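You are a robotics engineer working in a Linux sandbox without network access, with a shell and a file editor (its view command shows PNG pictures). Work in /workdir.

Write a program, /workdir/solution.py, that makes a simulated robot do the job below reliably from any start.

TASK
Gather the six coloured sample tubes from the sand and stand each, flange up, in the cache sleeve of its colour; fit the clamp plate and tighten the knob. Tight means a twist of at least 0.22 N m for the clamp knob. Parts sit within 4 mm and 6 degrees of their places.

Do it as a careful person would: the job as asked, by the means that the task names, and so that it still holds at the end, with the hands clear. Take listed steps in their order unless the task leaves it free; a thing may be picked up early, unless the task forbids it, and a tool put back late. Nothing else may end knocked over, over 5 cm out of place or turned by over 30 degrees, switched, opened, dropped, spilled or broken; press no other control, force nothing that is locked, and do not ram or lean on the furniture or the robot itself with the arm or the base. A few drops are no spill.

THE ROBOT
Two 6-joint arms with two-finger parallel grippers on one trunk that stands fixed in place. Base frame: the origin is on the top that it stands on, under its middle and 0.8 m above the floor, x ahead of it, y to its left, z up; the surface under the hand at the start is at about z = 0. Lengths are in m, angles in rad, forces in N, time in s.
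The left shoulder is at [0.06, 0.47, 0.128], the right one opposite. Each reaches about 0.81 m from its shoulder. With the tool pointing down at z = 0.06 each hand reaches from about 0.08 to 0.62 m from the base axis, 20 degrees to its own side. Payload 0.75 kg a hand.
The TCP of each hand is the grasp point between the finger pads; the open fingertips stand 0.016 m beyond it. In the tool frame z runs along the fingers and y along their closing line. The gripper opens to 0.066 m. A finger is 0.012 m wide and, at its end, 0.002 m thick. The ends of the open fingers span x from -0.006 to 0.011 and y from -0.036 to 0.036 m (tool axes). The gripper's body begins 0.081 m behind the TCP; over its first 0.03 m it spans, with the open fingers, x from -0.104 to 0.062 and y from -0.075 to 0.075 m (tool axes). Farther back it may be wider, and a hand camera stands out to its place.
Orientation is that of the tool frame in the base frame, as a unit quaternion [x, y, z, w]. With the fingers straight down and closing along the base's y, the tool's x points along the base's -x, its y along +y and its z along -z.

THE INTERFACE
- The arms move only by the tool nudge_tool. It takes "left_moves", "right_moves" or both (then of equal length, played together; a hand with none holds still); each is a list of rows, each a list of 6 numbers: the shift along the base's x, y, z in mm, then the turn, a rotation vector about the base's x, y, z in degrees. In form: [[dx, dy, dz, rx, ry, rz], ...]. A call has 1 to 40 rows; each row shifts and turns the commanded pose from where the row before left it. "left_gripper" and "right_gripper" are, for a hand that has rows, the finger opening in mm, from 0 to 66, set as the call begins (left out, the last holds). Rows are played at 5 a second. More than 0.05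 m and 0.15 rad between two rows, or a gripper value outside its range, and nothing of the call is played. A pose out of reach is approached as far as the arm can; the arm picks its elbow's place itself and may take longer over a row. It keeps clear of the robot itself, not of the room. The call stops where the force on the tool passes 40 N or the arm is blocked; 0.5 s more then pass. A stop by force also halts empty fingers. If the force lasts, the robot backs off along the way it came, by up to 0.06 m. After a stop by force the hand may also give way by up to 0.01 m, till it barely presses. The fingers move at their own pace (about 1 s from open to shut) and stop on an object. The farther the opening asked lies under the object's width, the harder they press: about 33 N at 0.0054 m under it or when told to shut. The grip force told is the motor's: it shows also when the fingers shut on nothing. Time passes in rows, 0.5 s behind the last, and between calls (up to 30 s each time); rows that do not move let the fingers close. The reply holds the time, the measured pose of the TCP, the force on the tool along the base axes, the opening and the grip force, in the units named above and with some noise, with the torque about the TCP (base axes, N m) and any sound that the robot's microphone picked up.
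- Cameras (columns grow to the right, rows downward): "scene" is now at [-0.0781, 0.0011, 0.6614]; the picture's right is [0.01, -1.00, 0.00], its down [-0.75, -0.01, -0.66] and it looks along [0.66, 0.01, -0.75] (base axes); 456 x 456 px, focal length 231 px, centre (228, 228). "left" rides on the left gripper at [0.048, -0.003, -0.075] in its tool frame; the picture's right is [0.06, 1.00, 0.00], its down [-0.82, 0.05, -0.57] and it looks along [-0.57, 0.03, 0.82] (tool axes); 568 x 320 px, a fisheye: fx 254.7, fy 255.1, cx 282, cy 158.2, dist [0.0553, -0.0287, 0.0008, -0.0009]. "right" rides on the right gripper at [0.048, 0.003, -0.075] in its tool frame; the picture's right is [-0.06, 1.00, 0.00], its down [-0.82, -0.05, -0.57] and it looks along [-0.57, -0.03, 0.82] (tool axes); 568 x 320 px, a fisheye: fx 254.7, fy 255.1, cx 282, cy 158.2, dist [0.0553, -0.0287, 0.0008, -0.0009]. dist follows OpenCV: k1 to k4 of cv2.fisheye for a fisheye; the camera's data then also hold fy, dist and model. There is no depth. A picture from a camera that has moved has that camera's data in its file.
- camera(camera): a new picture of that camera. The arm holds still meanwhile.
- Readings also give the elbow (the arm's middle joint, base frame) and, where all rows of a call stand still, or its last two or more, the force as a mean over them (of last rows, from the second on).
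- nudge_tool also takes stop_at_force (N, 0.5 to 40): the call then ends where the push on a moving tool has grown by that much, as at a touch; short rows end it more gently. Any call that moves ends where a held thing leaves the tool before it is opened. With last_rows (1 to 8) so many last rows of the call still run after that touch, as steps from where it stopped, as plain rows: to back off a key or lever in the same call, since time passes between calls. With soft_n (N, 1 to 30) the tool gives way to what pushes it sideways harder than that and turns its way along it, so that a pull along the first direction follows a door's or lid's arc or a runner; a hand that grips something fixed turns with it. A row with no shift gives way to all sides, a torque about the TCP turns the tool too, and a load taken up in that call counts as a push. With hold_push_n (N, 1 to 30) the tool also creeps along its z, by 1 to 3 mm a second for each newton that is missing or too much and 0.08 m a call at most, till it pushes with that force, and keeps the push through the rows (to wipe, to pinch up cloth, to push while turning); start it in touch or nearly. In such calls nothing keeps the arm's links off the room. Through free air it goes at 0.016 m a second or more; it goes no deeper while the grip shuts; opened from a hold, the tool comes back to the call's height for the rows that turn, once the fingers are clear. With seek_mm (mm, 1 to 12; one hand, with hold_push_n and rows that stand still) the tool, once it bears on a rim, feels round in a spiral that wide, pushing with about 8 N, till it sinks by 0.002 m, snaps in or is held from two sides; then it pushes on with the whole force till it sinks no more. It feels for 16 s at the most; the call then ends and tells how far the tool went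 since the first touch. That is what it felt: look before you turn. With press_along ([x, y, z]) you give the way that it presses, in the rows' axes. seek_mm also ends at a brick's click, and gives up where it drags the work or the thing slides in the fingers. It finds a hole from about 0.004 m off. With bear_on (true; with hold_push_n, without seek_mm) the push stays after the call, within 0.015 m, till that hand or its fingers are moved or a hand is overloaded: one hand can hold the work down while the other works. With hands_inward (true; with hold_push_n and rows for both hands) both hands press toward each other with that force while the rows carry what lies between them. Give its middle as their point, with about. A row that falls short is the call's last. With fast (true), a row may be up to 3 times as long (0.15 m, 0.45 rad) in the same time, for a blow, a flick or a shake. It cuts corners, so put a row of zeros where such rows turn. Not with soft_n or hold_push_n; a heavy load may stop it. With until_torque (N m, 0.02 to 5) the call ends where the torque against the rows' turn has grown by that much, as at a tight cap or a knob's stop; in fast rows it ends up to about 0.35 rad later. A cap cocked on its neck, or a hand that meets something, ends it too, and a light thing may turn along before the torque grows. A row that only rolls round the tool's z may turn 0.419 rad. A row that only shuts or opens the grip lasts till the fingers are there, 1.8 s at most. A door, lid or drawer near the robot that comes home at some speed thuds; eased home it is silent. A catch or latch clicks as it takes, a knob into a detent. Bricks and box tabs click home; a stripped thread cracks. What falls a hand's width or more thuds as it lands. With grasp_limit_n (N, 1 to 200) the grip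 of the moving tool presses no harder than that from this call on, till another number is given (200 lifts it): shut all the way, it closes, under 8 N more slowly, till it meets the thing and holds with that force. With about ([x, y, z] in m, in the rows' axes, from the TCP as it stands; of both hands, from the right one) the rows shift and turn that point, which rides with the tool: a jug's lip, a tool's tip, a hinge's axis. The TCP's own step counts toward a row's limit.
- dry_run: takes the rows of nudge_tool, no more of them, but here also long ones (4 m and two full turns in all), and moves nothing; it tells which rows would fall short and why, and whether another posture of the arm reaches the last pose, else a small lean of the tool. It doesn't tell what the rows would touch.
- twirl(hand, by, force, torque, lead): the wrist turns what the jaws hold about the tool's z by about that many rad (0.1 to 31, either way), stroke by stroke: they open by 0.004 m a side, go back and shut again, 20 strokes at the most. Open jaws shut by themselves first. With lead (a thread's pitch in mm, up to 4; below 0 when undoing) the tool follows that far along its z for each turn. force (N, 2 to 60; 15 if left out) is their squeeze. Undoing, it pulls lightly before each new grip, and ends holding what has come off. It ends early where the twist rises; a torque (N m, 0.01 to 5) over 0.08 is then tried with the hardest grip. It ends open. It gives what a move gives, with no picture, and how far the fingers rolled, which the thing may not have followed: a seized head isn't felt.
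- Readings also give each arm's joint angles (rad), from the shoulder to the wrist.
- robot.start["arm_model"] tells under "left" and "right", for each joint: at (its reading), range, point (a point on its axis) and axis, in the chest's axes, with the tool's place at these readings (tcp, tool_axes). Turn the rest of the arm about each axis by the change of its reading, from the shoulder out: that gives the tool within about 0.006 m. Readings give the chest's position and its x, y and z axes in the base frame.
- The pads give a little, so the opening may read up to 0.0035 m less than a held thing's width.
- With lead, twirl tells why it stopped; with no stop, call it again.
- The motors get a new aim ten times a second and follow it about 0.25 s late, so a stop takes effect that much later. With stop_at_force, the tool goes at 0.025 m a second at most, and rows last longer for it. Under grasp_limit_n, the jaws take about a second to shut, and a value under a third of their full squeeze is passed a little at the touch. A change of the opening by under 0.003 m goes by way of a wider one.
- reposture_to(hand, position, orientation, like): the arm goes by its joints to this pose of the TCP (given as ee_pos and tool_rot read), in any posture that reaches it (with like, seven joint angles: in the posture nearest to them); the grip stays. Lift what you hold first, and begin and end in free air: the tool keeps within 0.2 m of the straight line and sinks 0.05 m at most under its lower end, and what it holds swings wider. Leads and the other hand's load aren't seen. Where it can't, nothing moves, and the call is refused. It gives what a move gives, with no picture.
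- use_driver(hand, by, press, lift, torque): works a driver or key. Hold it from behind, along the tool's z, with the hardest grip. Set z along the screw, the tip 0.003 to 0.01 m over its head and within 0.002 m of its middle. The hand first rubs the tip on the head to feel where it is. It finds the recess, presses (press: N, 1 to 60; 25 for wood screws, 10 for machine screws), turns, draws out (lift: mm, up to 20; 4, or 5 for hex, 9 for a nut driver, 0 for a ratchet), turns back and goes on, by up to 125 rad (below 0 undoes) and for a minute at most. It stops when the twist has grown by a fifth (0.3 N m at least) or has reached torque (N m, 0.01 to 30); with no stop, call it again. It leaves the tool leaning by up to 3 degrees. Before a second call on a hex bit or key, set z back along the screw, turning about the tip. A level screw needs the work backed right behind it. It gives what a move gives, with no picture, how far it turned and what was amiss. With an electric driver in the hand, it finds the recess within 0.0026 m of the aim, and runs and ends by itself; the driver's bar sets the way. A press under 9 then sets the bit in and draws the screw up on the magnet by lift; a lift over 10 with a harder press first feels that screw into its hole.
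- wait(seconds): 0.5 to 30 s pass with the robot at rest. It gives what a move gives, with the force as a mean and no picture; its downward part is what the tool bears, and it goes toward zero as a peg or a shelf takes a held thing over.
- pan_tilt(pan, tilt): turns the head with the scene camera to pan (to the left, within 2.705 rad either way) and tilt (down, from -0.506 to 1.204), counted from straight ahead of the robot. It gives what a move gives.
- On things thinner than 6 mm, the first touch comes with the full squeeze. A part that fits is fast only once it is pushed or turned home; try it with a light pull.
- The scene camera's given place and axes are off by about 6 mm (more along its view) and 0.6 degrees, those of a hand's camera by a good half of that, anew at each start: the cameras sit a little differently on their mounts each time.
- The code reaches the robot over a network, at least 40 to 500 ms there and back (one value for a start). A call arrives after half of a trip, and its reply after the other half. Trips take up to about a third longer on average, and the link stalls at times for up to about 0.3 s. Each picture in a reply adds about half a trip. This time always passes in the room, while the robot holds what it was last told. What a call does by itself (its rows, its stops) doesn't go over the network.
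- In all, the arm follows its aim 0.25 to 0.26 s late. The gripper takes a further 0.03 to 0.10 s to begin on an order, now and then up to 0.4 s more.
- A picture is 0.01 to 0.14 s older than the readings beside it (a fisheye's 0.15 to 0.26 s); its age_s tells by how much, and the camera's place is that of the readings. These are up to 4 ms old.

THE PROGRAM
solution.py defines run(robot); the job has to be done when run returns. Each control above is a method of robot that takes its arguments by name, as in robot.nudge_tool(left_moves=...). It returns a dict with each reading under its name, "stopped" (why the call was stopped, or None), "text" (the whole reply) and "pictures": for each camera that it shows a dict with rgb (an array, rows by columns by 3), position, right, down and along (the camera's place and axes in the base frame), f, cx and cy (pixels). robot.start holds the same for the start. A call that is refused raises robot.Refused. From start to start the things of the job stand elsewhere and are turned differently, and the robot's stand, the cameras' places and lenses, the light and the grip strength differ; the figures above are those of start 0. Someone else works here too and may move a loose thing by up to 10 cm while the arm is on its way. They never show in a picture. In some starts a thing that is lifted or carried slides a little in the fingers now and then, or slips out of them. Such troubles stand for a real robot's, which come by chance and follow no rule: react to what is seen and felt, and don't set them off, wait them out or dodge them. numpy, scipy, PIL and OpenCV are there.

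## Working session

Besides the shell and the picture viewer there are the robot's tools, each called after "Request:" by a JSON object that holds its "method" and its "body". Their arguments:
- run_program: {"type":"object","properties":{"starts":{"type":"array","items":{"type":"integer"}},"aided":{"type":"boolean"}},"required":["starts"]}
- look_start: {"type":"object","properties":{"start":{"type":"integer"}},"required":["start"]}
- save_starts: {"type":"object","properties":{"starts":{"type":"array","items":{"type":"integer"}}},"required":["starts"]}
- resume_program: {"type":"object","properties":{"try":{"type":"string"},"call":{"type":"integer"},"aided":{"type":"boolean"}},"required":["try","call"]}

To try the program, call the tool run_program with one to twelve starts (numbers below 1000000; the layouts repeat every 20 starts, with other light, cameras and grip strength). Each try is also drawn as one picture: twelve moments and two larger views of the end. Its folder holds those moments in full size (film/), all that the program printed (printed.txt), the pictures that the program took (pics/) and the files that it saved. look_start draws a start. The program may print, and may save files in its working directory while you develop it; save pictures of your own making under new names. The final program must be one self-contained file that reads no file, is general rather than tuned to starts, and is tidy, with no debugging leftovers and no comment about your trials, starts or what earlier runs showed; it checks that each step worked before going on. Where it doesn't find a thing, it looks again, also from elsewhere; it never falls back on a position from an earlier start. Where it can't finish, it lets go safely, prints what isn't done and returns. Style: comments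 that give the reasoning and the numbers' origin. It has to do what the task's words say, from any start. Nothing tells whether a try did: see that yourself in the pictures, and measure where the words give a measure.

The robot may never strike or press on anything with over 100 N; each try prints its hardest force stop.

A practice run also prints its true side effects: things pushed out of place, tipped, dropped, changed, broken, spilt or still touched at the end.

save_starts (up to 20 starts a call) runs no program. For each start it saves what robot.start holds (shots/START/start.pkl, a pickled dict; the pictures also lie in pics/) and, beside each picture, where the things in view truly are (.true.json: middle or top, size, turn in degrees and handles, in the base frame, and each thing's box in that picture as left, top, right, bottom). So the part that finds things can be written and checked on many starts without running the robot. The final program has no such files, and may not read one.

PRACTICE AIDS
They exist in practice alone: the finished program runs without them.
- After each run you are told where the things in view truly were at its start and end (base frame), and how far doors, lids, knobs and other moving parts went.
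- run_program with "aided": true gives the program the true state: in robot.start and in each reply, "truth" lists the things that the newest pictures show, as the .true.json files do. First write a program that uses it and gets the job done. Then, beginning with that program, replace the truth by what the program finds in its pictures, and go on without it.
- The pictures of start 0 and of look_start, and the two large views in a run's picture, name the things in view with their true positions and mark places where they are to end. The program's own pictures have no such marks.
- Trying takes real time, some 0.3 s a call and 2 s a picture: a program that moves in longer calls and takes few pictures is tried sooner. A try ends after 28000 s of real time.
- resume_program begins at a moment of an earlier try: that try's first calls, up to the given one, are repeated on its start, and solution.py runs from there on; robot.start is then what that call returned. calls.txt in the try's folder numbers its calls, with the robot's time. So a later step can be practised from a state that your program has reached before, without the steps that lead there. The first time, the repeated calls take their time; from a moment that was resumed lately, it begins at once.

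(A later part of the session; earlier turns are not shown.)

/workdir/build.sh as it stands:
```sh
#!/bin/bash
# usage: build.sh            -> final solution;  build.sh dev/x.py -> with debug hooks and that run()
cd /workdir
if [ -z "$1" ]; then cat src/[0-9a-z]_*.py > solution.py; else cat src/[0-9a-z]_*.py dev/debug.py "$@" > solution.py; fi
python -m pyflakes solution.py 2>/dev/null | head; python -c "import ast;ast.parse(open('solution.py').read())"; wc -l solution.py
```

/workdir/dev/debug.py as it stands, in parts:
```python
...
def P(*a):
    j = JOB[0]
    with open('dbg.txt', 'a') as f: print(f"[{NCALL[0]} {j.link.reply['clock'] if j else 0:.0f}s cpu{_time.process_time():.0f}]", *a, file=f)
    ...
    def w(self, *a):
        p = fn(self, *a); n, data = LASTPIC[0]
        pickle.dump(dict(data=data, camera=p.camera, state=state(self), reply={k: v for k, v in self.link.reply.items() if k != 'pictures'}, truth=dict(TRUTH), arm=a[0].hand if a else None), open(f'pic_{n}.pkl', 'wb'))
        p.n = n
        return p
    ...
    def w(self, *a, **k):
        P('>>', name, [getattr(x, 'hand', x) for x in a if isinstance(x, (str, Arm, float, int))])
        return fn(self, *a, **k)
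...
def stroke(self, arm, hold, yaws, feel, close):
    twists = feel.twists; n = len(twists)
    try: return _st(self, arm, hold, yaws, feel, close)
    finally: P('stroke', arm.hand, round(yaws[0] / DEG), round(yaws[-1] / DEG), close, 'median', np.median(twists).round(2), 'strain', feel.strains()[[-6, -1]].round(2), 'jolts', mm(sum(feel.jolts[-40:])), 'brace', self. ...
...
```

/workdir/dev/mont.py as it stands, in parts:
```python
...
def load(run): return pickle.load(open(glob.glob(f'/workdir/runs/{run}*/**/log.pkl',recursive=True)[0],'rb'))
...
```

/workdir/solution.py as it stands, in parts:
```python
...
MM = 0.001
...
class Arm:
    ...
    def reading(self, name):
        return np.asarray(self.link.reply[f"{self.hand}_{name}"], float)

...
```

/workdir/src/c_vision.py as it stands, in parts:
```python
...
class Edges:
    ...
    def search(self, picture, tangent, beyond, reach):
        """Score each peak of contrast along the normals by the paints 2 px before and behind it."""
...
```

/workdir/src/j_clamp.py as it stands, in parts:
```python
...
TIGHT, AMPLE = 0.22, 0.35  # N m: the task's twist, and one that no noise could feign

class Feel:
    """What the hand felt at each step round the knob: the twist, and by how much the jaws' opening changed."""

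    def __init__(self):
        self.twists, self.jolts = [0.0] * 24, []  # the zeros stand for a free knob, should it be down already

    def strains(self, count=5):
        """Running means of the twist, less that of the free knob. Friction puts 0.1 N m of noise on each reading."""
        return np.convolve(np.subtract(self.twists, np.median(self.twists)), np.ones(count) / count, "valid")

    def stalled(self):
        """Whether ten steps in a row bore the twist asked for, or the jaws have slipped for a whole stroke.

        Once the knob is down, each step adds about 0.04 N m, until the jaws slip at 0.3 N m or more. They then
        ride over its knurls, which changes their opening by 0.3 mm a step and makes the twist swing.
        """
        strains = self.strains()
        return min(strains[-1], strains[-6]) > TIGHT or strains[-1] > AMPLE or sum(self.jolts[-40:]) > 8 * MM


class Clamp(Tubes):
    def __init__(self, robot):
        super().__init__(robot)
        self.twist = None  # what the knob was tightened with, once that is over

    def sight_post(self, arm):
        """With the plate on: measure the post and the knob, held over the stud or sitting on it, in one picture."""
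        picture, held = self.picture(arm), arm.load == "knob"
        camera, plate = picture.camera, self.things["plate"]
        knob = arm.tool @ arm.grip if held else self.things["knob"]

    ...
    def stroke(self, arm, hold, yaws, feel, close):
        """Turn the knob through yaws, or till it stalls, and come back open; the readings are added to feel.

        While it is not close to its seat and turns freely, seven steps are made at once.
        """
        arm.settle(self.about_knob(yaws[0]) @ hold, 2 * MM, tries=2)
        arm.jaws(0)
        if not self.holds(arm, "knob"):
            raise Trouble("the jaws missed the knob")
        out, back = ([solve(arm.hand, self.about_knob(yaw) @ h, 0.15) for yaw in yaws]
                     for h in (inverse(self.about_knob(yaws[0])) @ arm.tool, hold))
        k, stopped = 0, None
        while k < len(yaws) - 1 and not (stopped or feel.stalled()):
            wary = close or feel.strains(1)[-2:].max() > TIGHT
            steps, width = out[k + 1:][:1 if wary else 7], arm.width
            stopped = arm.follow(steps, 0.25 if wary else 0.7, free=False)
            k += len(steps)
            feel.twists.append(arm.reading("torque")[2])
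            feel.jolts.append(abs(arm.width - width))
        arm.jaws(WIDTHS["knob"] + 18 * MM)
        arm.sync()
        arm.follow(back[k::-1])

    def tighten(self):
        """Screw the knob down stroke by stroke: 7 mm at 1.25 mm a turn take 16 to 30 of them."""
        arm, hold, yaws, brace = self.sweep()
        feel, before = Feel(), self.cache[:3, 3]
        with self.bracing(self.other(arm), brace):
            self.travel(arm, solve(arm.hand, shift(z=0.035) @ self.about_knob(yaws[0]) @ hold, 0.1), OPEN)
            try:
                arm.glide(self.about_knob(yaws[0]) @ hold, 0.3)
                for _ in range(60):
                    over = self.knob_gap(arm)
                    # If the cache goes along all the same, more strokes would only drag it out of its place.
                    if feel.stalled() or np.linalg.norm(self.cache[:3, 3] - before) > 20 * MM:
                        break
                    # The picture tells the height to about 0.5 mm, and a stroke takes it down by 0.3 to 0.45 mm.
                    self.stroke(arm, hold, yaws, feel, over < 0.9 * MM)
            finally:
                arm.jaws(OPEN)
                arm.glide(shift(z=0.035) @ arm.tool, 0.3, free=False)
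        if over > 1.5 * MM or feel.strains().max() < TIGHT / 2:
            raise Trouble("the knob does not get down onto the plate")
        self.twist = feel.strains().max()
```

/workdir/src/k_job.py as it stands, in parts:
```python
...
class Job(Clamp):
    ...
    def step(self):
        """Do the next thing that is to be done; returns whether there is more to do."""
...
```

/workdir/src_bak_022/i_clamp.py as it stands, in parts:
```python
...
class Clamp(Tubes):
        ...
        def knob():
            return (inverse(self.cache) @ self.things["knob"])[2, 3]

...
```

```bash
cd /workdir && cat > dev/t22.py <<'E'
import pickle, sys, numpy as np
L = pickle.load(open('/workdir/runs/028_start40/log.pkl','rb'))
for i in range(542, 597):
    name,k,r = L[i]
    d = {t['name']: t for t in r.get('truth') or []}
    kn = d.get('clamp knob',{})
    if name == 'camera': print(i+1, 'cam', kn.get('yaw')); continue
    print(i+1, kn.get('yaw'), round(r['right_grip_width']*1000,1), r['right_torque'][2], end=' | ')
print(kn)
print(L[570][2]['text'])
E
python dev/t22.py; sed -n '/^def round_hold/,+10p' src/*.py
```

```text
543 -39.0 57.8 0.04 | 544 cam -39.0
545 -39.0 38.4 0.09 | 546 -44.0 38.4 0.19 | 547 -49.0 38.4 0.14 | 548 -55.0 38.4 0.11 | 549 -60.0 38.5 0.12 | 550 -65.0 38.5 0.11 | 551 -70.0 38.5 0.13 | 552 -76.0 38.4 0.02 | 553 -81.0 38.4 0.1 | 554 -86.0 38.4 0.1 | 555 -92.0 38.4 0.09 | 556 -97.0 38.4 0.07 | 557 -102.0 38.4 0.13 | 558 -107.0 38.4 0.14 | 559 -112.0 38.1 0.04 | 560 -117.0 38.0 0.17 | 561 -122.0 38.0 0.19 | 562 -122.0 58.1 -0.04 | 563 -122.0 58.1 -0.01 | 564 cam -122.0
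565 -122.0 58.1 -0.03 | 566 -122.0 38.9 0.16 | 567 -126.0 38.9 0.15 | 568 -126.0 38.8 0.2 | 569 -126.0 38.0 0.02 | 570 -126.0 37.8 0.11 | 571 -130.0 37.8 0.13 | 572 -132.0 37.9 0.34 | 573 -133.0 37.8 0.07 | 574 -136.0 38.0 0.18 | 575 -140.0 38.5 0.25 | 576 -143.0 38.5 -0.1 | 577 -143.0 37.7 0.19 | 578 -143.0 37.4 0.13 | 579 -144.0 37.6 0.29 | 580 -144.0 36.5 0.22 | 581 -144.0 36.0 0.35 | 582 -145.0 35.7 0.2 | 583 -145.0 57.7 0.08 | 584 -145.0 57.7 -0.06 | 585 cam -145.0
586 -145.0 57.7 0.03 | 587 -145.0 57.7 0.06 | 588 -145.0 38.9 0.28 | 589 -145.0 37.9 0.05 | 590 -145.0 37.5 0.34 | 591 -146.0 37.6 0.22 | 592 -146.0 38.1 0.34 | 593 -146.0 38.0 0.04 | 594 -146.0 37.6 0.4 | 595 -146.0 58.1 0.01 | 596 -146.0 58.1 -0.08 | 597 cam -146.0
{'name': 'clamp knob', 'centre': [0.461, 0.014, 0.257], 'size': [0.04, 0.04, 0.024], 'yaw': -146.0, 'tilt': 0, 'foot_top_z': [0.245, 0.269]}
clock: 1782.5
left_ee_pos: [0.4671, 0.1305, 0.0443]
left_tool_rot: [-0.631, 0.755, -0.131, -0.119]
left_ft_force: [-0.6, 1.7, 12.8]
left_torque: [-0.04, -0.01, 0.03]
left_grip_width: 0.0
left_grip_force: 24.4
left_joint angles: [0.583, 0.578, 0.0, 1.388, 0.36, 1.016, 1.808]
left_elbow: [0.239, 0.3496, 0.3495]
right_ee_pos: [0.4631, 0.0091, 0.2703]
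right_tool_rot: [-0.447, 0.76, 0.271, 0.387]
right_ft_force: [5.2, 5.8, 2.3]
right_torque: [-0.24, -0.05, 0.13]
right_grip_width: 0.0378
right_grip_force: 29.3
right_joint angles: [0.777, 0.386, 0.0, 1.194, 0.497, 0.672, -0.532]
right_elbow: [0.1815, -0.348, 0.3827]
right joints allow a turn about the tool's z of: [3.491, -2.443]
chest position: [0.0001, 0.0001, 0.1279]
chest axes: [[1.0, 0.0, 0.0002], [0.0, 1.0, 0.0], [-0.0002, 0.0, 1.0]]
head pan, tilt: [0.03, 0.92]
def round_hold(pitch, side=1):
    """Tool pose in the frame of plate or knob, along its x axis and dipping by pitch; side 1 has the camera below.

    The pads' middle is on the axis, at the height that keeps the fingertips 6 mm over the underside or,
    when they come from below, 3.5 mm under the knob's top.
    """
    height = np.interp(pitch, (-45 * DEG, 35 * DEG), (9.5 * MM, 17.5 * MM))
    return frame(heading(0, pitch), side * heading(0, pitch + 90 * DEG), height * UP) @ shift(-2.5 * MM, 0, -9 * MM)


def sides(T):
```

```bash
cd /workdir && cat > dev/t23.py <<'E'
"""Torque reading against the true total turn, at each step."""
import pickle, sys, numpy as np, glob, re
rows = []
for f in sorted(glob.glob('/workdir/runs/02[478]*/log.pkl')):
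    n = f.split('/')[-2]; dbg = open(f.replace('log.pkl', 'dbg.txt')).read()
    m = re.search(r'\[(\d+) [^\]]*\] >> tighten', dbg)
    if not m or n == '027_start35': continue
    hand = re.search(r'\] stroke (\w+)', dbg).group(1)
    L = pickle.load(open(f, 'rb')); total, last, shut = 0, None, False
    R = []
    for name, k, r in L[int(m.group(1)) - 1:]:
        d = {t['name']: t for t in r.get('truth') or []}
        if 'clamp knob' not in d or 'clamp plate' not in d: continue
        y = d['clamp knob']['yaw'] - d['clamp plate']['yaw']; dy = 0
        if last is not None: dy = (last - y + 30) % 360 - 30; total += dy
        last = y
        if name == 'nudge_tool' and hand + '_moves' in k:
            g = k.get(hand + '_gripper')
            if g == 0: shut = True; R.append(None)
            elif g is not None: shut = False
            elif shut: R.append((total, dy, r[hand + '_torque'][2], r[hand + '_grip_force'], *r[hand + '_ft_force'][:2]))
    rows.append((n, R))
pickle.dump(rows, open('/workdir/dev/rows23.pkl', 'wb'))
A = np.array([x for n, R in rows for x in R if x])
print('all moving steps (dy>=3)')
for lo in [1800, 2000, 2080] + list(range(2120, 2230, 5)):
    hi = {1800: 2000, 2000: 2080, 2080: 2120}.get(lo, lo + 5); s = (A[:, 0] >= lo) & (A[:, 0] < hi)
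    v = A[s & (A[:, 1] >= 3), 2]; w = A[s & (A[:, 1] < 3), 2]
    print(lo, hi, len(v), f'{v.mean():.2f} +- {v.std() / np.sqrt(len(v)):.2f}' if len(v) else '', '| still', len(w), f'{w.mean():.2f} p90 {np.percentile(w, 90):.2f}' if len(w) else '')
E
python dev/t23.py 2>&1 | grep -v Warn
```

```text
all moving steps (dy>=3)
1800 2000 371 0.05 +- 0.00 | still 42 0.02 p90 0.14
2000 2080 411 0.04 +- 0.00 | still 13 0.03 p90 0.12
2080 2120 208 0.07 +- 0.01 | still 22 0.02 p90 0.14
2120 2125 25 0.08 +- 0.01 | still 0 
2125 2130 28 0.07 +- 0.02 | still 0 
2130 2135 25 0.04 +- 0.02 | still 0 
2135 2140 26 0.03 +- 0.02 | still 1 -0.01 p90 -0.01
2140 2145 25 0.04 +- 0.02 | still 2 0.03 p90 0.05
2145 2150 27 0.05 +- 0.02 | still 0 
2150 2155 27 0.04 +- 0.02 | still 0 
2155 2160 26 0.05 +- 0.02 | still 0 
2160 2165 27 0.08 +- 0.02 | still 0 
2165 2170 27 0.08 +- 0.02 | still 2 0.09 p90 0.16
2170 2175 25 0.10 +- 0.02 | still 5 0.03 p90 0.11
2175 2180 30 0.09 +- 0.03 | still 1 0.17 p90 0.17
2180 2185 29 0.13 +- 0.02 | still 11 0.14 p90 0.23
2185 2190 28 0.16 +- 0.02 | still 20 0.12 p90 0.24
2190 2195 31 0.15 +- 0.02 | still 20 0.16 p90 0.29
2195 2200 30 0.23 +- 0.02 | still 25 0.09 p90 0.30
2200 2205 27 0.26 +- 0.02 | still 82 0.15 p90 0.34
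2205 2210 24 0.33 +- 0.03 | still 131 0.20 p90 0.40
2210 2215 11 0.39 +- 0.06 | still 174 0.21 p90 0.39
2215 2220 1 0.07 +- 0.00 | still 111 0.25 p90 0.42
2220 2225 1 0.53 +- 0.00 | still 53 0.25 p90 0.39
2225 2230 0  | still 44 0.27 p90 0.45
```

```bash
cd /workdir && cat > dev/t24.py <<'E'
import pickle, sys, numpy as np, glob, re
from scipy.spatial.transform import Rotation as Ro
for f in sorted(glob.glob('/workdir/runs/02[478]*/log.pkl')):
    n = f.split('/')[-2]; dbg = open(f.replace('log.pkl', 'dbg.txt')).read()
    m = re.search(r'\[(\d+) [^\]]*\] >> tighten', dbg)
    if not m or n == '027_start35': continue
    hand = re.search(r'\] stroke (\w+) (\S+) (\S+)', dbg); rng = hand.group(2, 3); hand = hand.group(1)
    L = pickle.load(open(f, 'rb')); total, last, shut = 0, None, False
    out = ''; G = []; P = []
    for name, k, r in L[int(m.group(1)) - 1:]:
        d = {t['name']: t for t in r.get('truth') or []}
        if 'clamp knob' not in d or 'clamp plate' not in d: continue
        y = d['clamp knob']['yaw'] - d['clamp plate']['yaw']; dy = 0
        if last is not None: dy = (last - y + 30) % 360 - 30; total += dy
        last = y
        if name == 'nudge_tool' and hand + '_moves' in k:
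            g = k.get(hand + '_gripper')
            if g == 0:
                shut = True; G.append(r[hand + '_grip_force'])
                if total > 2150: out += f' |{total:.0f}:'
                P.append(np.degrees(np.arcsin(-Ro.from_quat(r[hand + '_tool_rot']).as_matrix()[2, 2])))
            elif g is not None: shut = False
            elif shut and total > 2175: out += f'{int(dy)}' if 0 <= dy < 10 else '?'
    print(n[2:3], n[9:], hand[0], *rng, f'p{np.median(P):.0f} g{np.median(G):.0f}', out[:125], f'={total:.0f}')
E
python dev/t24.py 2>&1 | grep -v Warn; ls runs/024_start22 | grep -v pkl
```

```text
4 20 l -5 -95 p33 g33  |2173:55545445400 =2214
4 21 r 115 -10 p38 g32 55554541000020 |2211:01001 =2213
4 22 r 100 -5 p32 g20 33131 |2184:0013434001?101?01000100 |2202:0001?010000001000001000 |2205:000000001?0100000000010 =2207
4 23 l 0 -100 p33 g33 5441 |2186:00143445001 =2208
4 24 r 115 -15 p35 g27 4545544430 |2212:00100010 =2213
4 25 r 100 -5 p34 g25 64531000 |2189:010033430 =2203
4 26 l 0 -95 p34 g20 550 |2181:024444442100010 =2211
4 27 r 115 -15 p32 g28 544402434440 |2211:0010010?1000001?10?010000010 |2215:000001?1?001010000000001000? |2218:?01?10000100 =2219
4 28 r 100 -5 p35 g24 45541 |2191:00022300000110000010000 |2201:01000010000100000010000 |2205:0000001010 =2207
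4 29 r 115 -10 p31 g30 5333343411001001010 |2206:00100010000001?001000001000 |2210:00010000001?01000000000001? |2213:000000100010? =2214
4 30 r 100 -5 p36 g31 445454431 |2209:00001 =2210
4 33 r 100 -5 p35 g33 555455450 |2210:00010010 =2212
7 34 r 95 -5 p40 g33 54353 |2192:11344444010000320100 =2224
7 40 r 90 15 p33 g33  |2173:554554340100012 |2212:000100001000000 |2214:001001000010001 |2218:00000100010?100 |2220:0 =2220
7 41 r 115 -10 p38 g26 55420245431100011 =2210
7 42 r 100 -5 p32 g33 54545443 |2208:1001000 =2210
7 43 r 90 10 p29 g23  |2166:31344345300001 |2206:0000120100001001 |2212:00010001000100?0 |2215:0000101?10000001 |2218:00001001?0010001 |2220:10000 =2229
7 44 r 115 -15 p35 g33 5444444444 |2212:00201 =2215
7 46 r 90 10 p35 g31 555 |2186:01444444 =2211
7 47 r 115 -15 p32 g33 545434454 |2211:00310 =2215
8 1 r 115 -10 p38 g21 532454420100 =2203
8 28 r 100 -5 p34 g24 542013 |2186:0113321000020000010 =2200
8 40 r 90 10 p33 g33 55 |2186:3000421343001001 |2208:001000 =2209
8 42 r 100 -5 p32 g33 545501144 |2202:0003331001?1010010010 |2216:0 =2216
8 43 r 90 10 p29 g23  |2163:55442100433100 |2204:10100011? =2207
8 49 r 115 -10 p31 g31 44454254210001001 |2212:0 =2212
calls.txt
dbg.txt
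film.png
printed.txt
solution.py
```

View /workdir/runs/024_start22/film.png

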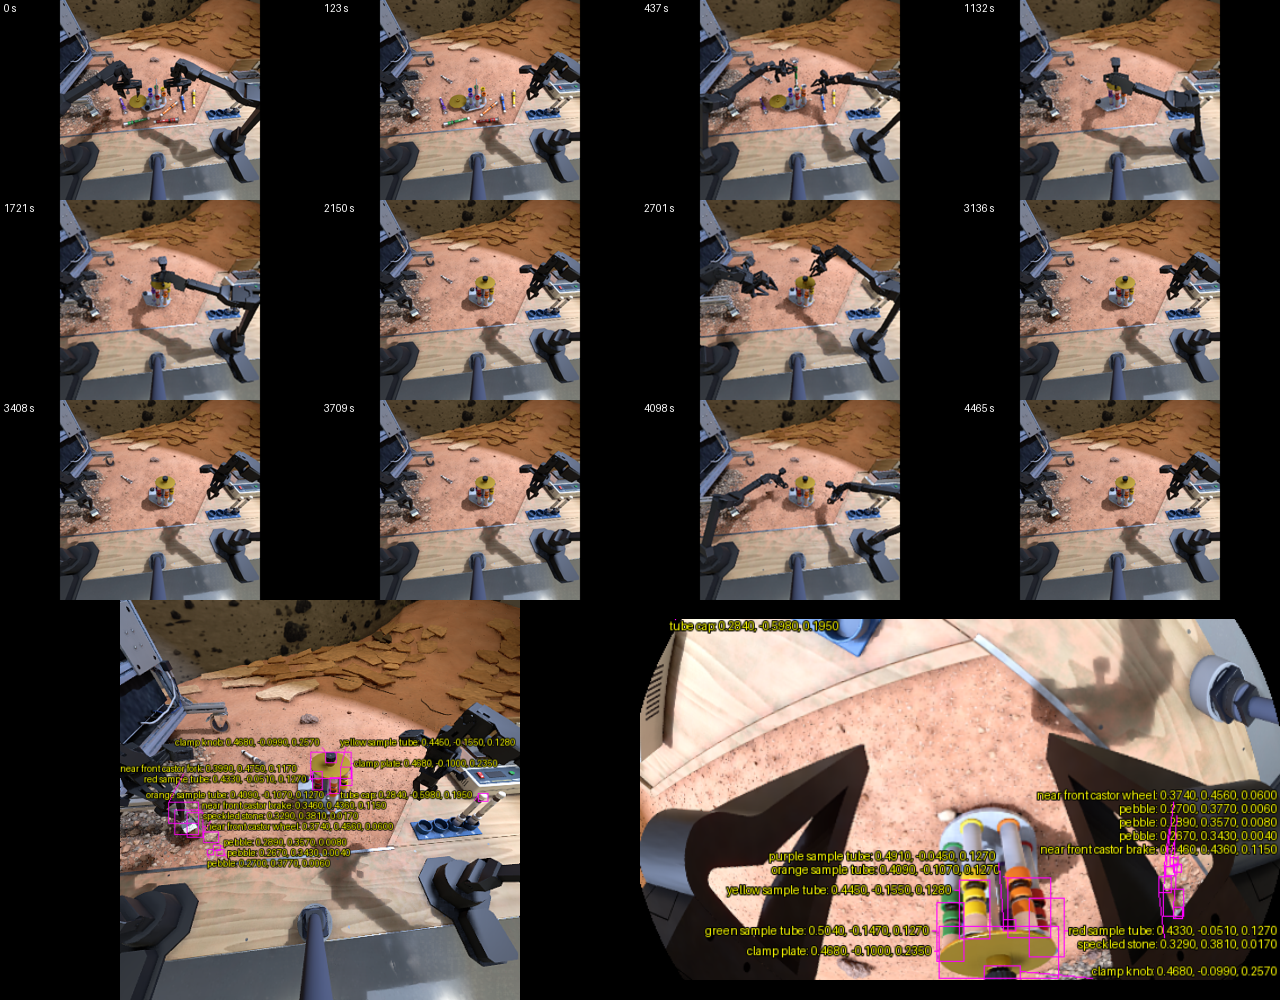

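```bash
cd /workdir && cat dev/t17.py; cat dev/t18.py; cat runs/024_start22/printed.txt | tail -5
```

```text
"""Strokes of the tightening: per step torque and width; saved for rule tests."""
import pickle, sys, numpy as np, glob, re
out = {}
for f in sorted(glob.glob('/workdir/runs/02[78]*/log.pkl')):
    n = f.split('/')[-2]; L = pickle.load(open(f, 'rb'))
    dbg = open(f.replace('log.pkl', 'dbg.txt')).read()
    m = re.search(r'\[(\d+) [^\]]*\] stroke (\w+)', dbg)
    if not m: continue
    hand = m.group(2)
    t0 = re.search(r'\[(\d+) [^\]]*\] >> tighten', dbg)
    off = 0
    ends = [int(x) + off for x in re.findall(r'\[(\d+) [^\]]*\] stroke ', dbg)]
    closes = re.findall(r'\] stroke \w+ -?\d+ -?\d+ (\w+)', dbg)
    strokes = []
    for e, close in zip(ends, closes):
        i = e - 1
        while not (L[i][0] == 'nudge_tool' and L[i][1].get(hand + '_gripper') == 0): i -= 1
        j = i + 1
        while L[j][1].get(hand + '_gripper') is None: j += 1
        def tr(k):
            while L[k][0] != 'camera': k += 1
            d = {t['name']: t for t in L[k][2].get('truth') or []}
            return (d['clamp knob']['yaw'], d['clamp plate']['yaw'], d['clamp knob']['centre'][2]) if 'clamp knob' in d and 'clamp plate' in d else None
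        strokes.append(dict(close=close == 'True', w0=L[i][2][hand + '_grip_width'] * 1000, force=L[i][2][hand + '_grip_force'], w=[L[k][2][hand + '_grip_width'] * 1000 for k in range(i + 1, j)], m=[L[k][2][hand + '_torque'][2] for k in range(i + 1, j)], after=tr(j)))
    out[n] = strokes
pickle.dump(out, open('/workdir/dev/strokes.pkl', 'wb'))
for n, S in out.items():
    print(n, len(S), 'force', round(np.median([s['force'] for s in S]), 1))
    prev = None
    for k, s in enumerate(S):
        a = s['after']; turn = None if not (a and prev) else (round((prev[0] - a[0]) % 360), round((prev[1] - a[1] + 180) % 360 - 180))
        prev = a
        if s['close'] and (k >= len(S) - 5):
            print('  ', k, turn, len(s['w']), 'dw', ''.join(str(min(9, int(round(abs(d) * 10)))) for d in np.diff([s['w0']] + s['w'])), 'm', ''.join(str(int(np.clip(round(m * 10), 0, 9))) for m in s['m']))
import pickle, numpy as np
S = pickle.load(open('/workdir/dev/strokes.pkl', 'rb'))
def strains(t): return np.convolve(np.subtract(t, np.median(t)), np.ones(5) / 5, "valid")
for n, strokes in S.items():
    tw, jo, fired = [0.0] * 24, [0.0] * 24, {}
    freemax = 0
    for k, s in enumerate(strokes):
        for i, (m, d) in enumerate(zip(s['m'], np.abs(np.diff([s['w0']] + s['w'])))):
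            tw.append(m); jo.append(d); st = strains(tw); J = sum(jo[-20:])
            rules = dict(old=min(st[-1], st[-6]) > .22 or st[-1] > .35, j40=J > 4, j40s=J > 4 and st[-20:].max() > .22, j50s=J > 5 and st[-20:].max() > .22, j60=J > 6)
            for r, v in rules.items():
                if v and r not in fired: fired[r] = f"{k}.{i}({st.max():.2f})"
    prev = None; turns = []
    for s in strokes:
        a = s['after']; turns.append(None if not (a and prev) else round((prev[0] - a[0]) % 360)); prev = a
    first = next(k for k in range(3, len(turns)) if turns[k] is not None and turns[k] < 0.93 * np.median([t for t in turns[1:10] if t]) )
    print(n[4:], 'med', np.median(tw).round(2), 'first short stroke', first, turns[first:], fired)
Looking again: the knob is not where it was.
Looking again: the knob is not where it was.
Looking again: the knob was not found.
Looking again: the knob is not where it was.
Not done: the knob is not in its place; the knob is not tight.
```

```bash
cd /workdir && cat > dev/t25.py <<'E'
"""Stop rules against the true turn and the cache's creep."""
import pickle, sys, numpy as np, glob, re, os
if not os.path.exists('/workdir/dev/steps25.pkl'):
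    out = {}
    for f in sorted(glob.glob('/workdir/runs/02[478]*/log.pkl')):
        n = f.split('/')[-2]; dbg = open(f.replace('log.pkl', 'dbg.txt')).read()
        m = re.search(r'\[(\d+) [^\]]*\] >> tighten', dbg)
        if not m or n == '027_start35': continue
        hand = re.search(r'\] stroke (\w+)', dbg).group(1)
        L = pickle.load(open(f, 'rb')); total, last, shut, R, w, p0, s = 0, None, False, [], 0, None, 0
        for name, k, r in L[int(m.group(1)) - 1:]:
            d = {t['name']: t for t in r.get('truth') or []}
            if 'clamp knob' in d and 'clamp plate' in d:
                y = d['clamp knob']['yaw'] - d['clamp plate']['yaw']
                if last is not None: total += (last - y + 30) % 360 - 30
                last = y; p = np.array(d['clamp plate']['centre'][:2]); p0 = p if p0 is None else p0
            if name == 'nudge_tool' and hand + '_moves' in k:
                g = k.get(hand + '_gripper')
                if g == 0: shut = True; s += 1
                elif g is not None: shut = False
                elif shut: R.append((s, total, r[hand + '_torque'][2], abs(r[hand + '_grip_width'] - w) * 1000, np.linalg.norm(p - p0) * 1000))
                w = r[hand + '_grip_width']
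        out[n] = np.array(R)
    pickle.dump(out, open('/workdir/dev/steps25.pkl', 'wb'))
S = pickle.load(open('/workdir/dev/steps25.pkl', 'rb'))
def strains(t, c=5): return np.convolve(np.subtract(t, np.median(t)), np.ones(c) / c, "valid")
for n, R in S.items():
    tw, jo, fired = [0.0] * 24, [], {}
    for s, tot, m, j, creep in R:
        tw.append(m); jo.append(j); st = strains(tw); big = sum(x for x in jo if x > 0.25)
        rules = dict(now=min(st[-1], st[-6]) > .22 or st[-1] > .35 or sum(jo[-40:]) > 8, a=min(st[-1], st[-6]) > .3, j16=sum(jo[-80:]) > 16, j24=sum(jo[-120:]) > 24)
        for r, v in rules.items():
            if v and r not in fired: fired[r] = f"{r} {tot - 2200:.0f}/{creep:.0f}mm/{st.max():.2f}"
    print(n[2] + ' ' + n[9:], 'end', f"{tot - 2200:.0f}/{creep:.0f}mm/{st.max():.2f} J{sum(jo[-120:]):.0f}", ' ', '  '.join(fired.values()))
E
python dev/t25.py 2>&1 | grep -v Warn
```

```text
4 20 end 14/1mm/0.38 J2   now 14/1mm/0.38
4 21 end 13/0mm/0.33 J5   
4 22 end 7/47mm/0.19 J24   now 2/9mm/0.19  j16 5/27mm/0.19
4 23 end 8/5mm/0.30 J7   
4 24 end 14/1mm/0.29 J8   now 14/1mm/0.29
4 25 end 3/3mm/0.20 J6   
4 26 end 11/10mm/0.29 J8   
4 27 end 19/68mm/0.22 J20   now 14/14mm/0.23  j16 18/33mm/0.23
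4 28 end 7/3mm/0.33 J19   now 1/5mm/0.18  j16 5/3mm/0.21
4 29 end 14/63mm/0.24 J27   now 7/1mm/0.22  j16 11/21mm/0.24  j24 12/25mm/0.24
4 30 end 10/1mm/0.31 J5   now 9/1mm/0.31
4 33 end 12/11mm/0.21 J5   
7 34 end 24/1mm/0.31 J7   now 24/1mm/0.31
7 40 end 20/10mm/0.26 J18   now 14/12mm/0.28  j16 20/16mm/0.26
7 41 end 10/2mm/0.27 J4   now 10/2mm/0.27
7 42 end 10/3mm/0.27 J6   now 10/3mm/0.27
7 43 end 29/25mm/0.25 J44   now 11/13mm/0.27  j16 15/13mm/0.26  j24 19/17mm/0.25
7 44 end 15/1mm/0.33 J6   now 15/1mm/0.33
7 46 end 11/1mm/0.42 J4   now 11/1mm/0.42
7 47 end 15/2mm/0.30 J6   now 15/2mm/0.30
8 1 end 3/3mm/0.36 J7   now 3/3mm/0.36
8 28 end 0/1mm/0.19 J11   now 0/1mm/0.19
8 40 end 9/1mm/0.22 J10   now 9/1mm/0.22
8 42 end 16/3mm/0.26 J11   now 16/3mm/0.26
8 43 end 7/14mm/0.25 J10   now 7/14mm/0.25
8 49 end 12/2mm/0.29 J8   now 12/2mm/0.29
```

```bash
cd /workdir && cp -r src src_bak_028 && python - <<'E'
p='src/j_clamp.py'; s=open(p).read()
old=s[s.index('class Feel:'):s.index('class Clamp(Tubes):')]
new='''class Feel:
    """What the hand felt at each step round the knob: the twist, and by how much the jaws' opening changed."""

    def __init__(self):
        self.twists, self.jolts = [0.0] * 24, []  # the zeros stand for a free knob, should it be down already
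        self.stalls = 0  # steps since the knob first stalled

    def strains(self, count=5):
        """Running means of the twist, less that of the free knob. Friction puts 0.1 N m of noise on each reading."""
        return np.convolve(np.subtract(self.twists, np.median(self.twists)), np.ones(count) / count, "valid")

    def add(self, twist, jolt):
        """The knob has stalled when ten steps in a row bore the twist asked for, or the jaws slipped for a stroke.

        Once it is down, each step adds about 0.05 N m, until the jaws slip at 0.2 to 0.4 N m, by their strength.
        They then ride over its knurls, which changes their opening by 0.3 mm a step and makes the twist swing.
        """
        self.twists.append(twist)
        self.jolts.append(jolt)
        strains = self.strains()
        slipping = sum(self.jolts[-40:]) > 8 * MM
        if self.stalls or slipping or min(strains[-1], strains[-6]) > TIGHT or strains[-1] > AMPLE:
            self.stalls += 1

    def tight(self):
        """Weak jaws stall with no margin, but each knurl takes the knob on by a degree: eight more give a third."""
        return self.stalls > 48


'''
s=s.replace(old,new)
s=s.replace('''        """Turn the knob through yaws, or till it stalls, and come back open; the readings are added to feel.''','''        """Turn the knob through yaws, or till it is tight, and come back open; the readings are added to feel.''')
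s=s.replace("not (stopped or feel.stalled()):","not (stopped or feel.tight()):")
s=s.replace("wary = close or feel.strains(1)[-2:].max() > TIGHT","wary = close or feel.stalls or feel.strains(1)[-2:].max() > TIGHT")
s=s.replace('''            feel.twists.append(arm.reading("torque")[2])
            feel.jolts.append(abs(arm.width - width))
''','''            feel.add(arm.reading("torque")[2], abs(arm.width - width))
''')
s=s.replace("if feel.stalled() or np.linalg","if feel.tight() or np.linalg")
open(p,'w').write(s)
E
grep -n "stalled()" src/*.py dev/debug.py; ./build.sh; awk 'length>120' solution.py | head
```

```text
2172 solution.py
```

```bash
cd /workdir && python - <<'E'
p='src/j_clamp.py'; s=open(p).read()
s=s.replace('''        return np.convolve(np.subtract(self.twists, np.median(self.twists)), np.ones(count) / count, "valid")
''','''        free = np.median(self.twists[:len(self.twists) - self.stalls])
        return np.convolve(self.twists - free, np.ones(count) / count, "valid")
''')
s=s.replace('''"""Weak jaws stall with no margin, but each knurl takes the knob on by a degree: eight more give a third."""''','''"""Weak jaws stall with no margin. Each knurl, six steps apart, still adds about 0.01 N m: ride over eight."""''')
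open(p,'w').write(s)
E
./build.sh; awk 'length>120' solution.py | head; python - <<'E'
import pickle, numpy as np, sys
sys.path.insert(0,'/workdir')
import solution as s
S = pickle.load(open('/workdir/dev/steps25.pkl','rb'))
for n,R in S.items():
    f=s.Feel(); first=None
    for st,tot,m,j,c in R:
        f.add(np.float64(m), j/1000)
        if f.stalls and first is None: first=tot
        if f.tight(): break
    if f.stalls>20: print(n, first, tot, f.stalls, round(c), f.strains().max().round(2))
E
cat src/f_sight.py | sed -n 1,256p
```

```text
2173 solution.py
024_start22 2202.0 2207.0 48 47 0.2
024_start27 2214.0 2219.0 45 68 0.24
024_start28 2201.0 2207.0 35 3 0.34
024_start29 2207.0 2213.0 49 22 0.25
027_start40 2214.0 2220.0 34 10 0.28
027_start43 2211.0 2220.0 49 16 0.33


# ---------------------------------------------------------------- looking

# Shares of an outline that find their edge. A shape in the wrong place or the wrong way round gets under half,
# so GOOD tells a thing apart and SURE ends the search. FAIR does for a thing that is known to be about there
# and may lie in the hand's shadow.
FAIR, GOOD, SURE = 0.35, 0.52, 0.6
# Standard deviations of the calibration's unknowns, after the task's figures: the joints' zero errors
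# (the roll has most of the 2 to 6 degrees), the camera's mount (3 mm, 0.35 degrees), the cache's pose.
ARM_SPREAD = np.r_[np.array([1, 1, 1, 1.5, 1.5, 6]) * DEG, [3 * MM] * 3, [0.35 * DEG] * 3]
CACHE_SPREAD = np.array([0.03, 0.03, 0.5 * MM, 0.1 * DEG, 0.1 * DEG, 0.1])
# The same for fitting a pose: of the cache on its feet, of a thing at rest on a known level, and in any attitude.
STANDING = [0.01, 0.01, 1e-5, 1e-5, 1e-5, 0.1]
RESTING = [0.01, 0.01, 1 * MM, 0.01, 0.01, 0.08]
LEANING = [0.01, 0.01, 0.01, 0.15, 0.15, 0.15]
CACHE_MARKS = np.array([at + z * UP for at in SLEEVES.values() for z in (0.04, 0.14, 0.14)] + [0.22 * UP])


class Sight(Cell):
    def __init__(self, robot):
        super().__init__(robot)
        self.head = told_pose(self.link.reply["pictures"]["scene"])
        self.sightings = []  # per picture of the cache: arm, its readings, the camera in the cache's frame, weight
        self.eyes = collections.defaultdict(list)  # the places from which each thing has been looked at
        self.given_up = set()  # the things that are nowhere to be seen

    def pieces(self, arm, q, opening):
        """What may stand in the view of an arm's camera: its own fingers and the other gripper."""
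        other = self.other(arm)
        return gripper(tool_at(arm.hand, q), opening)[:2] + gripper(other.tool, other.width)

    def picture(self, arm):
        data = self.link.call("camera", camera=arm.hand)["pictures"][arm.hand]
        return Picture(data, arm.tool @ arm.mount, self.pieces(arm, arm.q, arm.width))

    def overview(self):
        """The head camera's picture, with the empty hands out of the way."""
        for arm in self.arms:
            if not arm.load:
                self.park(arm)
        data = self.link.call("camera", camera="scene")["pictures"]["scene"]
        return Picture(data, self.head, [p for arm in self.arms for p in gripper(arm.tool, arm.width)])

    def vantages(self, arm, points, balls, clear, ranges, pitches, rolls=(0,), bodies=()):
        """Postures that aim the camera at the points: (share of them seen, angles, camera pose)."""
        middle, found = points.mean(0), []
        bearing = math.atan2(*(middle - shoulder(arm.hand))[1::-1])
        # The fingers leave free the picture's middle and, more widely, the part beyond their tips.
        for far, pitch, swing, roll, rise in itertools.product(ranges, pitches, range(-60, 61, 15), rolls, (0, 20)):
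            T = aimed(bearing + swing * DEG, pitch * DEG) @ spin(roll * DEG)
            camera = T @ arm.mount
            T[:3, 3] = middle - apply(camera, far * np.array([0, -math.sin(rise * DEG), math.cos(rise * DEG)]))
            q = solve(arm.hand, T, -0.05)
            if q is not None and self.room(arm.hand, q, OPEN, balls, sand=0.5) > clear:
                view = View(arm.lens, T @ arm.mount, self.pieces(arm, q, OPEN))
                found.append((view.sees(points, bodies).mean(), q, view.camera))
        return found

    def calibrate(self):
        """Find the cache, and the arms' errors from six different looks at it with each hand."""
        picture = self.overview()
        guess = spot_cache(picture)
        if guess is None:
            raise Trouble("the cache is not in view")
        self.cache = fit_thing(picture, CACHE, guess, STANDING, reaches=(4, 3, 2)).bodies[0][1]
        for arm in self.arms:
            # Until they are found, keep high over all that may lie about, and 45 mm off the cache.
            options = [q for seen, q, _ in self.vantages(arm, apply(self.cache, CACHE_MARKS), self.obstacles(), 0.045,
                                                         (0.22, 0.3), (35, 55, 75, 95), (-50, 0, 50))
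                       if seen > 0.85 and self.room(arm.hand, q, OPEN, np.zeros((0, 4))) > 0.079
                       and tool_at(arm.hand, q)[2, 3] > 0.15]
            taken = []
            while len(taken) < 6:
                if not options:
                    raise Trouble(f"the {arm.hand} camera does not find the cache")
                novelty = [min(np.linalg.norm(q - p) for p in taken or [arm.q]) for q in options]
                q = options.pop(np.argmax(novelty) if taken else np.argmin(novelty))
                self.travel(arm, q, OPEN)
                if self.sight_cache(arm, self.picture(arm), first=not taken):
                    taken.append(q)
            self.park(arm)
        self.head = fit_camera(picture, self.head, [(CACHE, self.cache)], (6 * MM, 0.6 * DEG), (6, 4, 3, 2)).camera

    def sight_cache(self, arm, picture, first=False):
        """Add a picture of the cache to the calibration; returns whether the cache was found in it."""
        bodies, camera, fits = self.bodies(), picture.camera, []
        for roll in (0, -7, 7) if first else (0,):
            picture.look_from(camera @ inverse(arm.mount) @ spin(roll * DEG) @ arm.mount)
            swing_onto(picture, bodies[:1])
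            fits.append(fit_camera(picture, picture.camera, bodies, (0.015, 4 * DEG)))
        fit = max(fits, key=lambda f: f.share[0])
        fit = fit_camera(picture, fit.camera, bodies, (0.015, 4 * DEG), (4, 3))
        if fit.share[0] < GOOD or fit.found[0] < 100:
            return False
        # Constant errors describe an arm to about 0.5 mm and 0.1 degrees only.
        weight = np.linalg.cholesky(np.linalg.inv(fit.covariance + np.diag(np.repeat([0.5 * MM, 0.1 * DEG], 3) ** 2))).T
        self.sightings.append((arm, arm.q - arm.zero, inverse(self.cache) @ fit.camera, weight))
        level = shift(*self.cache[:2, 3]) @ spin(math.atan2(self.cache[1, 0], self.cache[0, 0]))
        spread = np.r_[ARM_SPREAD, ARM_SPREAD, CACHE_SPREAD]

        def errors(x):
            own = dict(zip(self.arms, (x * spread)[:24].reshape(2, 12)))
            cache, rows = level @ small((x * spread)[24:]), [x]
            for a, angles, seen, w in self.sightings:
                off = inverse(cache @ seen) @ tool_at(a.hand, angles + own[a][:6]) @ a.told_mount @ small(own[a][6:])
                rows.append(w @ np.r_[off[:3, 3], rotvec(off[:3, :3])])
            return np.concatenate(rows)

        x = least_squares(errors, np.zeros(30), loss="soft_l1", f_scale=2.5).x * spread
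        for a, own in zip(self.arms, x[:24].reshape(2, 12)):
            a.zero, a.mount = own[:6], a.told_mount @ small(own[6:])
        self.cache = level @ small(x[24:])
        return True

    def staleness(self, name, camera):
        """About how many looks at a thing were taken from near this place; one more from there adds little."""
        return sum(math.exp(-np.linalg.norm(camera[:3, 3] - eye) / 0.08) for eye in self.eyes[name])

    def look_at(self, name, points, ranges, dip):
        """A picture of a thing's points from the free hand that sees them best, looking down by about dip, or None."""
        options, bodies = [], self.bodies(name)
        for arm in (arm for arm in self.arms if not arm.load):
            other = self.other(arm)
            balls = np.vstack([self.obstacles()] + ([self.balls_of(other) + (0, 0, 0, 0.01)] if other.load else []))
            vantages = self.vantages(arm, points, balls, 0.035, ranges, (50, 70, 90, 110), (-60, 0, 60), bodies)
            for seen, q, camera in vantages:
                way = points.mean(0) - camera[:3, 3]
                score = 2 * seen - 2 * np.linalg.norm(way) - 0.5 * abs(unit(way)[2] + math.sin(dip))
                score -= 0.5 * self.staleness(name, camera) + 0.15 * np.linalg.norm((q - arm.q) * LEVER)
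                options.append((score, arm, q, camera))
        if not options:
            return None
        _, arm, q, camera = max(options, key=lambda o: o[0])
        self.eyes[name].append(camera[:3, 3])
        self.travel(arm, q, OPEN)
        return self.picture(arm)

    def follow_cache(self):
        """See whether the cache has been pushed, by the head camera and then from close by; returns how far."""
        def refit(picture, guesses, good_to, reaches):
            fit = max((fit_thing(picture, CACHE, T, STANDING, self.bodies("cache"), reaches)
                       for T in guesses if T is not None), key=lambda f: f.share[0])
            if fit.share[0] > GOOD and fit.found[0] > 40 and away(fit.bodies[0][1]) > good_to:
                self.move_cache(fit.bodies[0][1])

        def away(T):
            return np.linalg.norm(apply(T, CACHE_MARKS) - apply(self.cache, CACHE_MARKS), axis=1).max()

        before, picture = self.cache, self.overview()
        refit(picture, [self.cache, spot_cache(picture)], 10 * MM, (4, 3, 2))
        picture = self.look_at("cache", apply(self.cache, CACHE_MARKS), (0.22, 0.3), 30 * DEG)
        if picture:
            refit(picture, [self.cache], 3 * MM, (10, 6, 3, 3))
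        return away(before)

    def knob_fits(self, middles):
        """Whether the knob can have its middle at these points: not in the cache's base, nor over 0.3 m from it."""
        at = apply(inverse(self.cache), middles)
        return (distance(at, BASE_BALLS) > 8 * MM) & (np.hypot(at[..., 0], at[..., 1]) < 0.3)

    def guesses(self, picture, name, count):
        """Rough poses at which a picture may show a thing at rest."""
        others = self.bodies(name)
        if name in COLOURS:
            return spot_tube(Plan(picture, 18 * MM, others), name, count)
        if name == "plate":
            return [T for z in (0, STOWED["plate"][2, 3]) for T in spot_plate(Plan(picture, z, others), count)]
        middles = apply(self.cache, np.mgrid[-0.3:0.3:0.005, -0.3:0.3:0.005, 0.1:0.4:0.2].reshape(3, -1).T)
        middles[:, 2] = self.level(middles) + KNOB.middle[2]
        middles = np.unique(middles[self.knob_fits(middles) & picture.sees(middles, others)].round(4), axis=0)
        return [shift(*at - KNOB.middle) for at in spot_knob(picture, middles, count)]

    def find(self, picture, name, hint):
        """The best fit of a thing in a picture, tried first at the pose hint: its share and the pose."""
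        others, shape = self.bodies(name), KNOB_FACES if name == "knob" else SHAPES[name]

        def fitted(guess, spread):
            if picture.sees(landmarks(name, guess), others).mean() < 0.3:
                return 0, guess
            fit = fit_thing(picture, shape, guess, spread, others, (14, 8, 4, 3) if name == "knob" else (8, 5, 3, 3))
            T, least = fit.bodies[0][1], 30
            share = fit.share[0] - 0.05 * (spread is LEANING)  # more freedom fits better anyway
            if name == "knob":  # on the sand its outline also finds edges in shadows and among pebbles
                middle = apply(T, shape.middle)
                doubt = ramp(blackness(picture, middle[None])[0], 0.4, 0.1) * (middle[2] < FLOOR)
                share = (share - 0.15 * doubt) * self.knob_fits(middle)
            elif name == "plate":  # only its hub tells which way up it is, and it does not turn over in a short fall
                share *= T[2, 2] > 0
            elif self.in_place(name, T) is not None:  # little but grey shows of a tube in its sleeve
                share, least = share + 0.1, 15
            return (share, T) if share > 0 and fit.found[0] > least and lowest(name, T) > -5 * MM else (0, guess)

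        def best(guesses, spread):
            return max((fitted(guess, spread) for guess in guesses), key=lambda f: f[0], default=(0, hint))

        def attitudes(T):
            """The knob looks alike whichever way it lies, so each way is tried."""
            middle = apply(T, shape.middle)
            return [shift(z=self.level(middle)) @ way for way in resting(name, *middle[:2])] if name == "knob" else [T]

        fits = [best(attitudes(hint) + [self.cache @ shift(*PLACES[name] + THREAD * UP * (name == "knob"))], RESTING)]
        if fits[0][0] < SURE:
            fits.append(best([way for T in self.guesses(picture, name, 2) for way in attitudes(T)], RESTING))
        if max(f[0] for f in fits) < SURE and name != "knob":
            fits.append(best(Cover(picture, shape, others).hunt(self.random, self.cache[:3, 3], 5), LEANING))
        return max(fits + [fitted(T, LEANING) for _, T in fits], key=lambda f: f[0])

    def hints(self, name, overview):
        """Places to look for a thing at: where it was last or is stowed, where the head camera suggests, all over."""
        if name in self.lost:
            yield self.lost[name]
        if name in STOWED:
            yield self.cache @ STOWED[name]
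        hints = self.guesses(overview or self.overview(), name, 3)[::2 if name in COLOURS else 1]
        yield from [T for T in hints if abs(T[1, 3] - self.cache[1, 3]) < 0.45][:4]
        yield self.cache @ shift(*PLACES[name])
        for y, x in itertools.product((0.15, -0.15, 0, 0.3, -0.3), (-0.17, 0, 0.15)):
            yield resting(name, *self.cache[:2, 3] + (x, y))[0]

    def locate(self, name, overview=None):
        """Find a thing in a close picture that is aimed at it; after three rounds of all places it is given up."""
        for hint in itertools.chain(self.hints(name, overview), self.hints(name, None), self.hints(name, None)):
            for _ in range(3):
                middle = apply(hint, SHAPES[name].middle)
                # The small knob is looked at from close by. It, and what is high on the cache, show best from aside.
                ranges = (0.16, 0.23, 0.32) if name == "knob" else (0.24, 0.3, 0.38)
                dip = 40 * DEG if name == "knob" or middle[2] > 0.1 else 90 * DEG
                picture = self.look_at(name, landmarks(name, hint), ranges, dip)
                share, hint = self.find(picture, name, hint) if picture else (0, hint)
                if share > GOOD and np.linalg.norm(apply(hint, SHAPES[name].middle) - middle) < 0.03:
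                    return self.found(name, hint)
                if share < (FAIR + GOOD) / 2:
                    break
        self.given_up.add(name)
        self.lost.pop(name, None)
        raise Trouble(f"the {name} was not found")

    def in_place(self, name, T):
        """The pose in its place that a thing seen at T has, or None. Beside its place it would be 25 mm off."""
        place = self.cache @ shift(*PLACES[name])
        place = place @ shift(z=np.clip(T[2, 3] - place[2, 3], 0, THREAD * (name == "knob")))
        return place if apart(name, T, place) < 8 * MM else None

    def found(self, name, T):
        self.lost.pop(name, None)
        place = self.in_place(name, T)
        self.things[name] = T if place is None else place
        if place is not None:
            self.done.add(name)

    def lose(self, name, T):
        """Forget a thing's pose; it is to be looked for near T."""
        self.things.pop(name, None)
        self.done.discard(name)
        self.lost[name] = T
```

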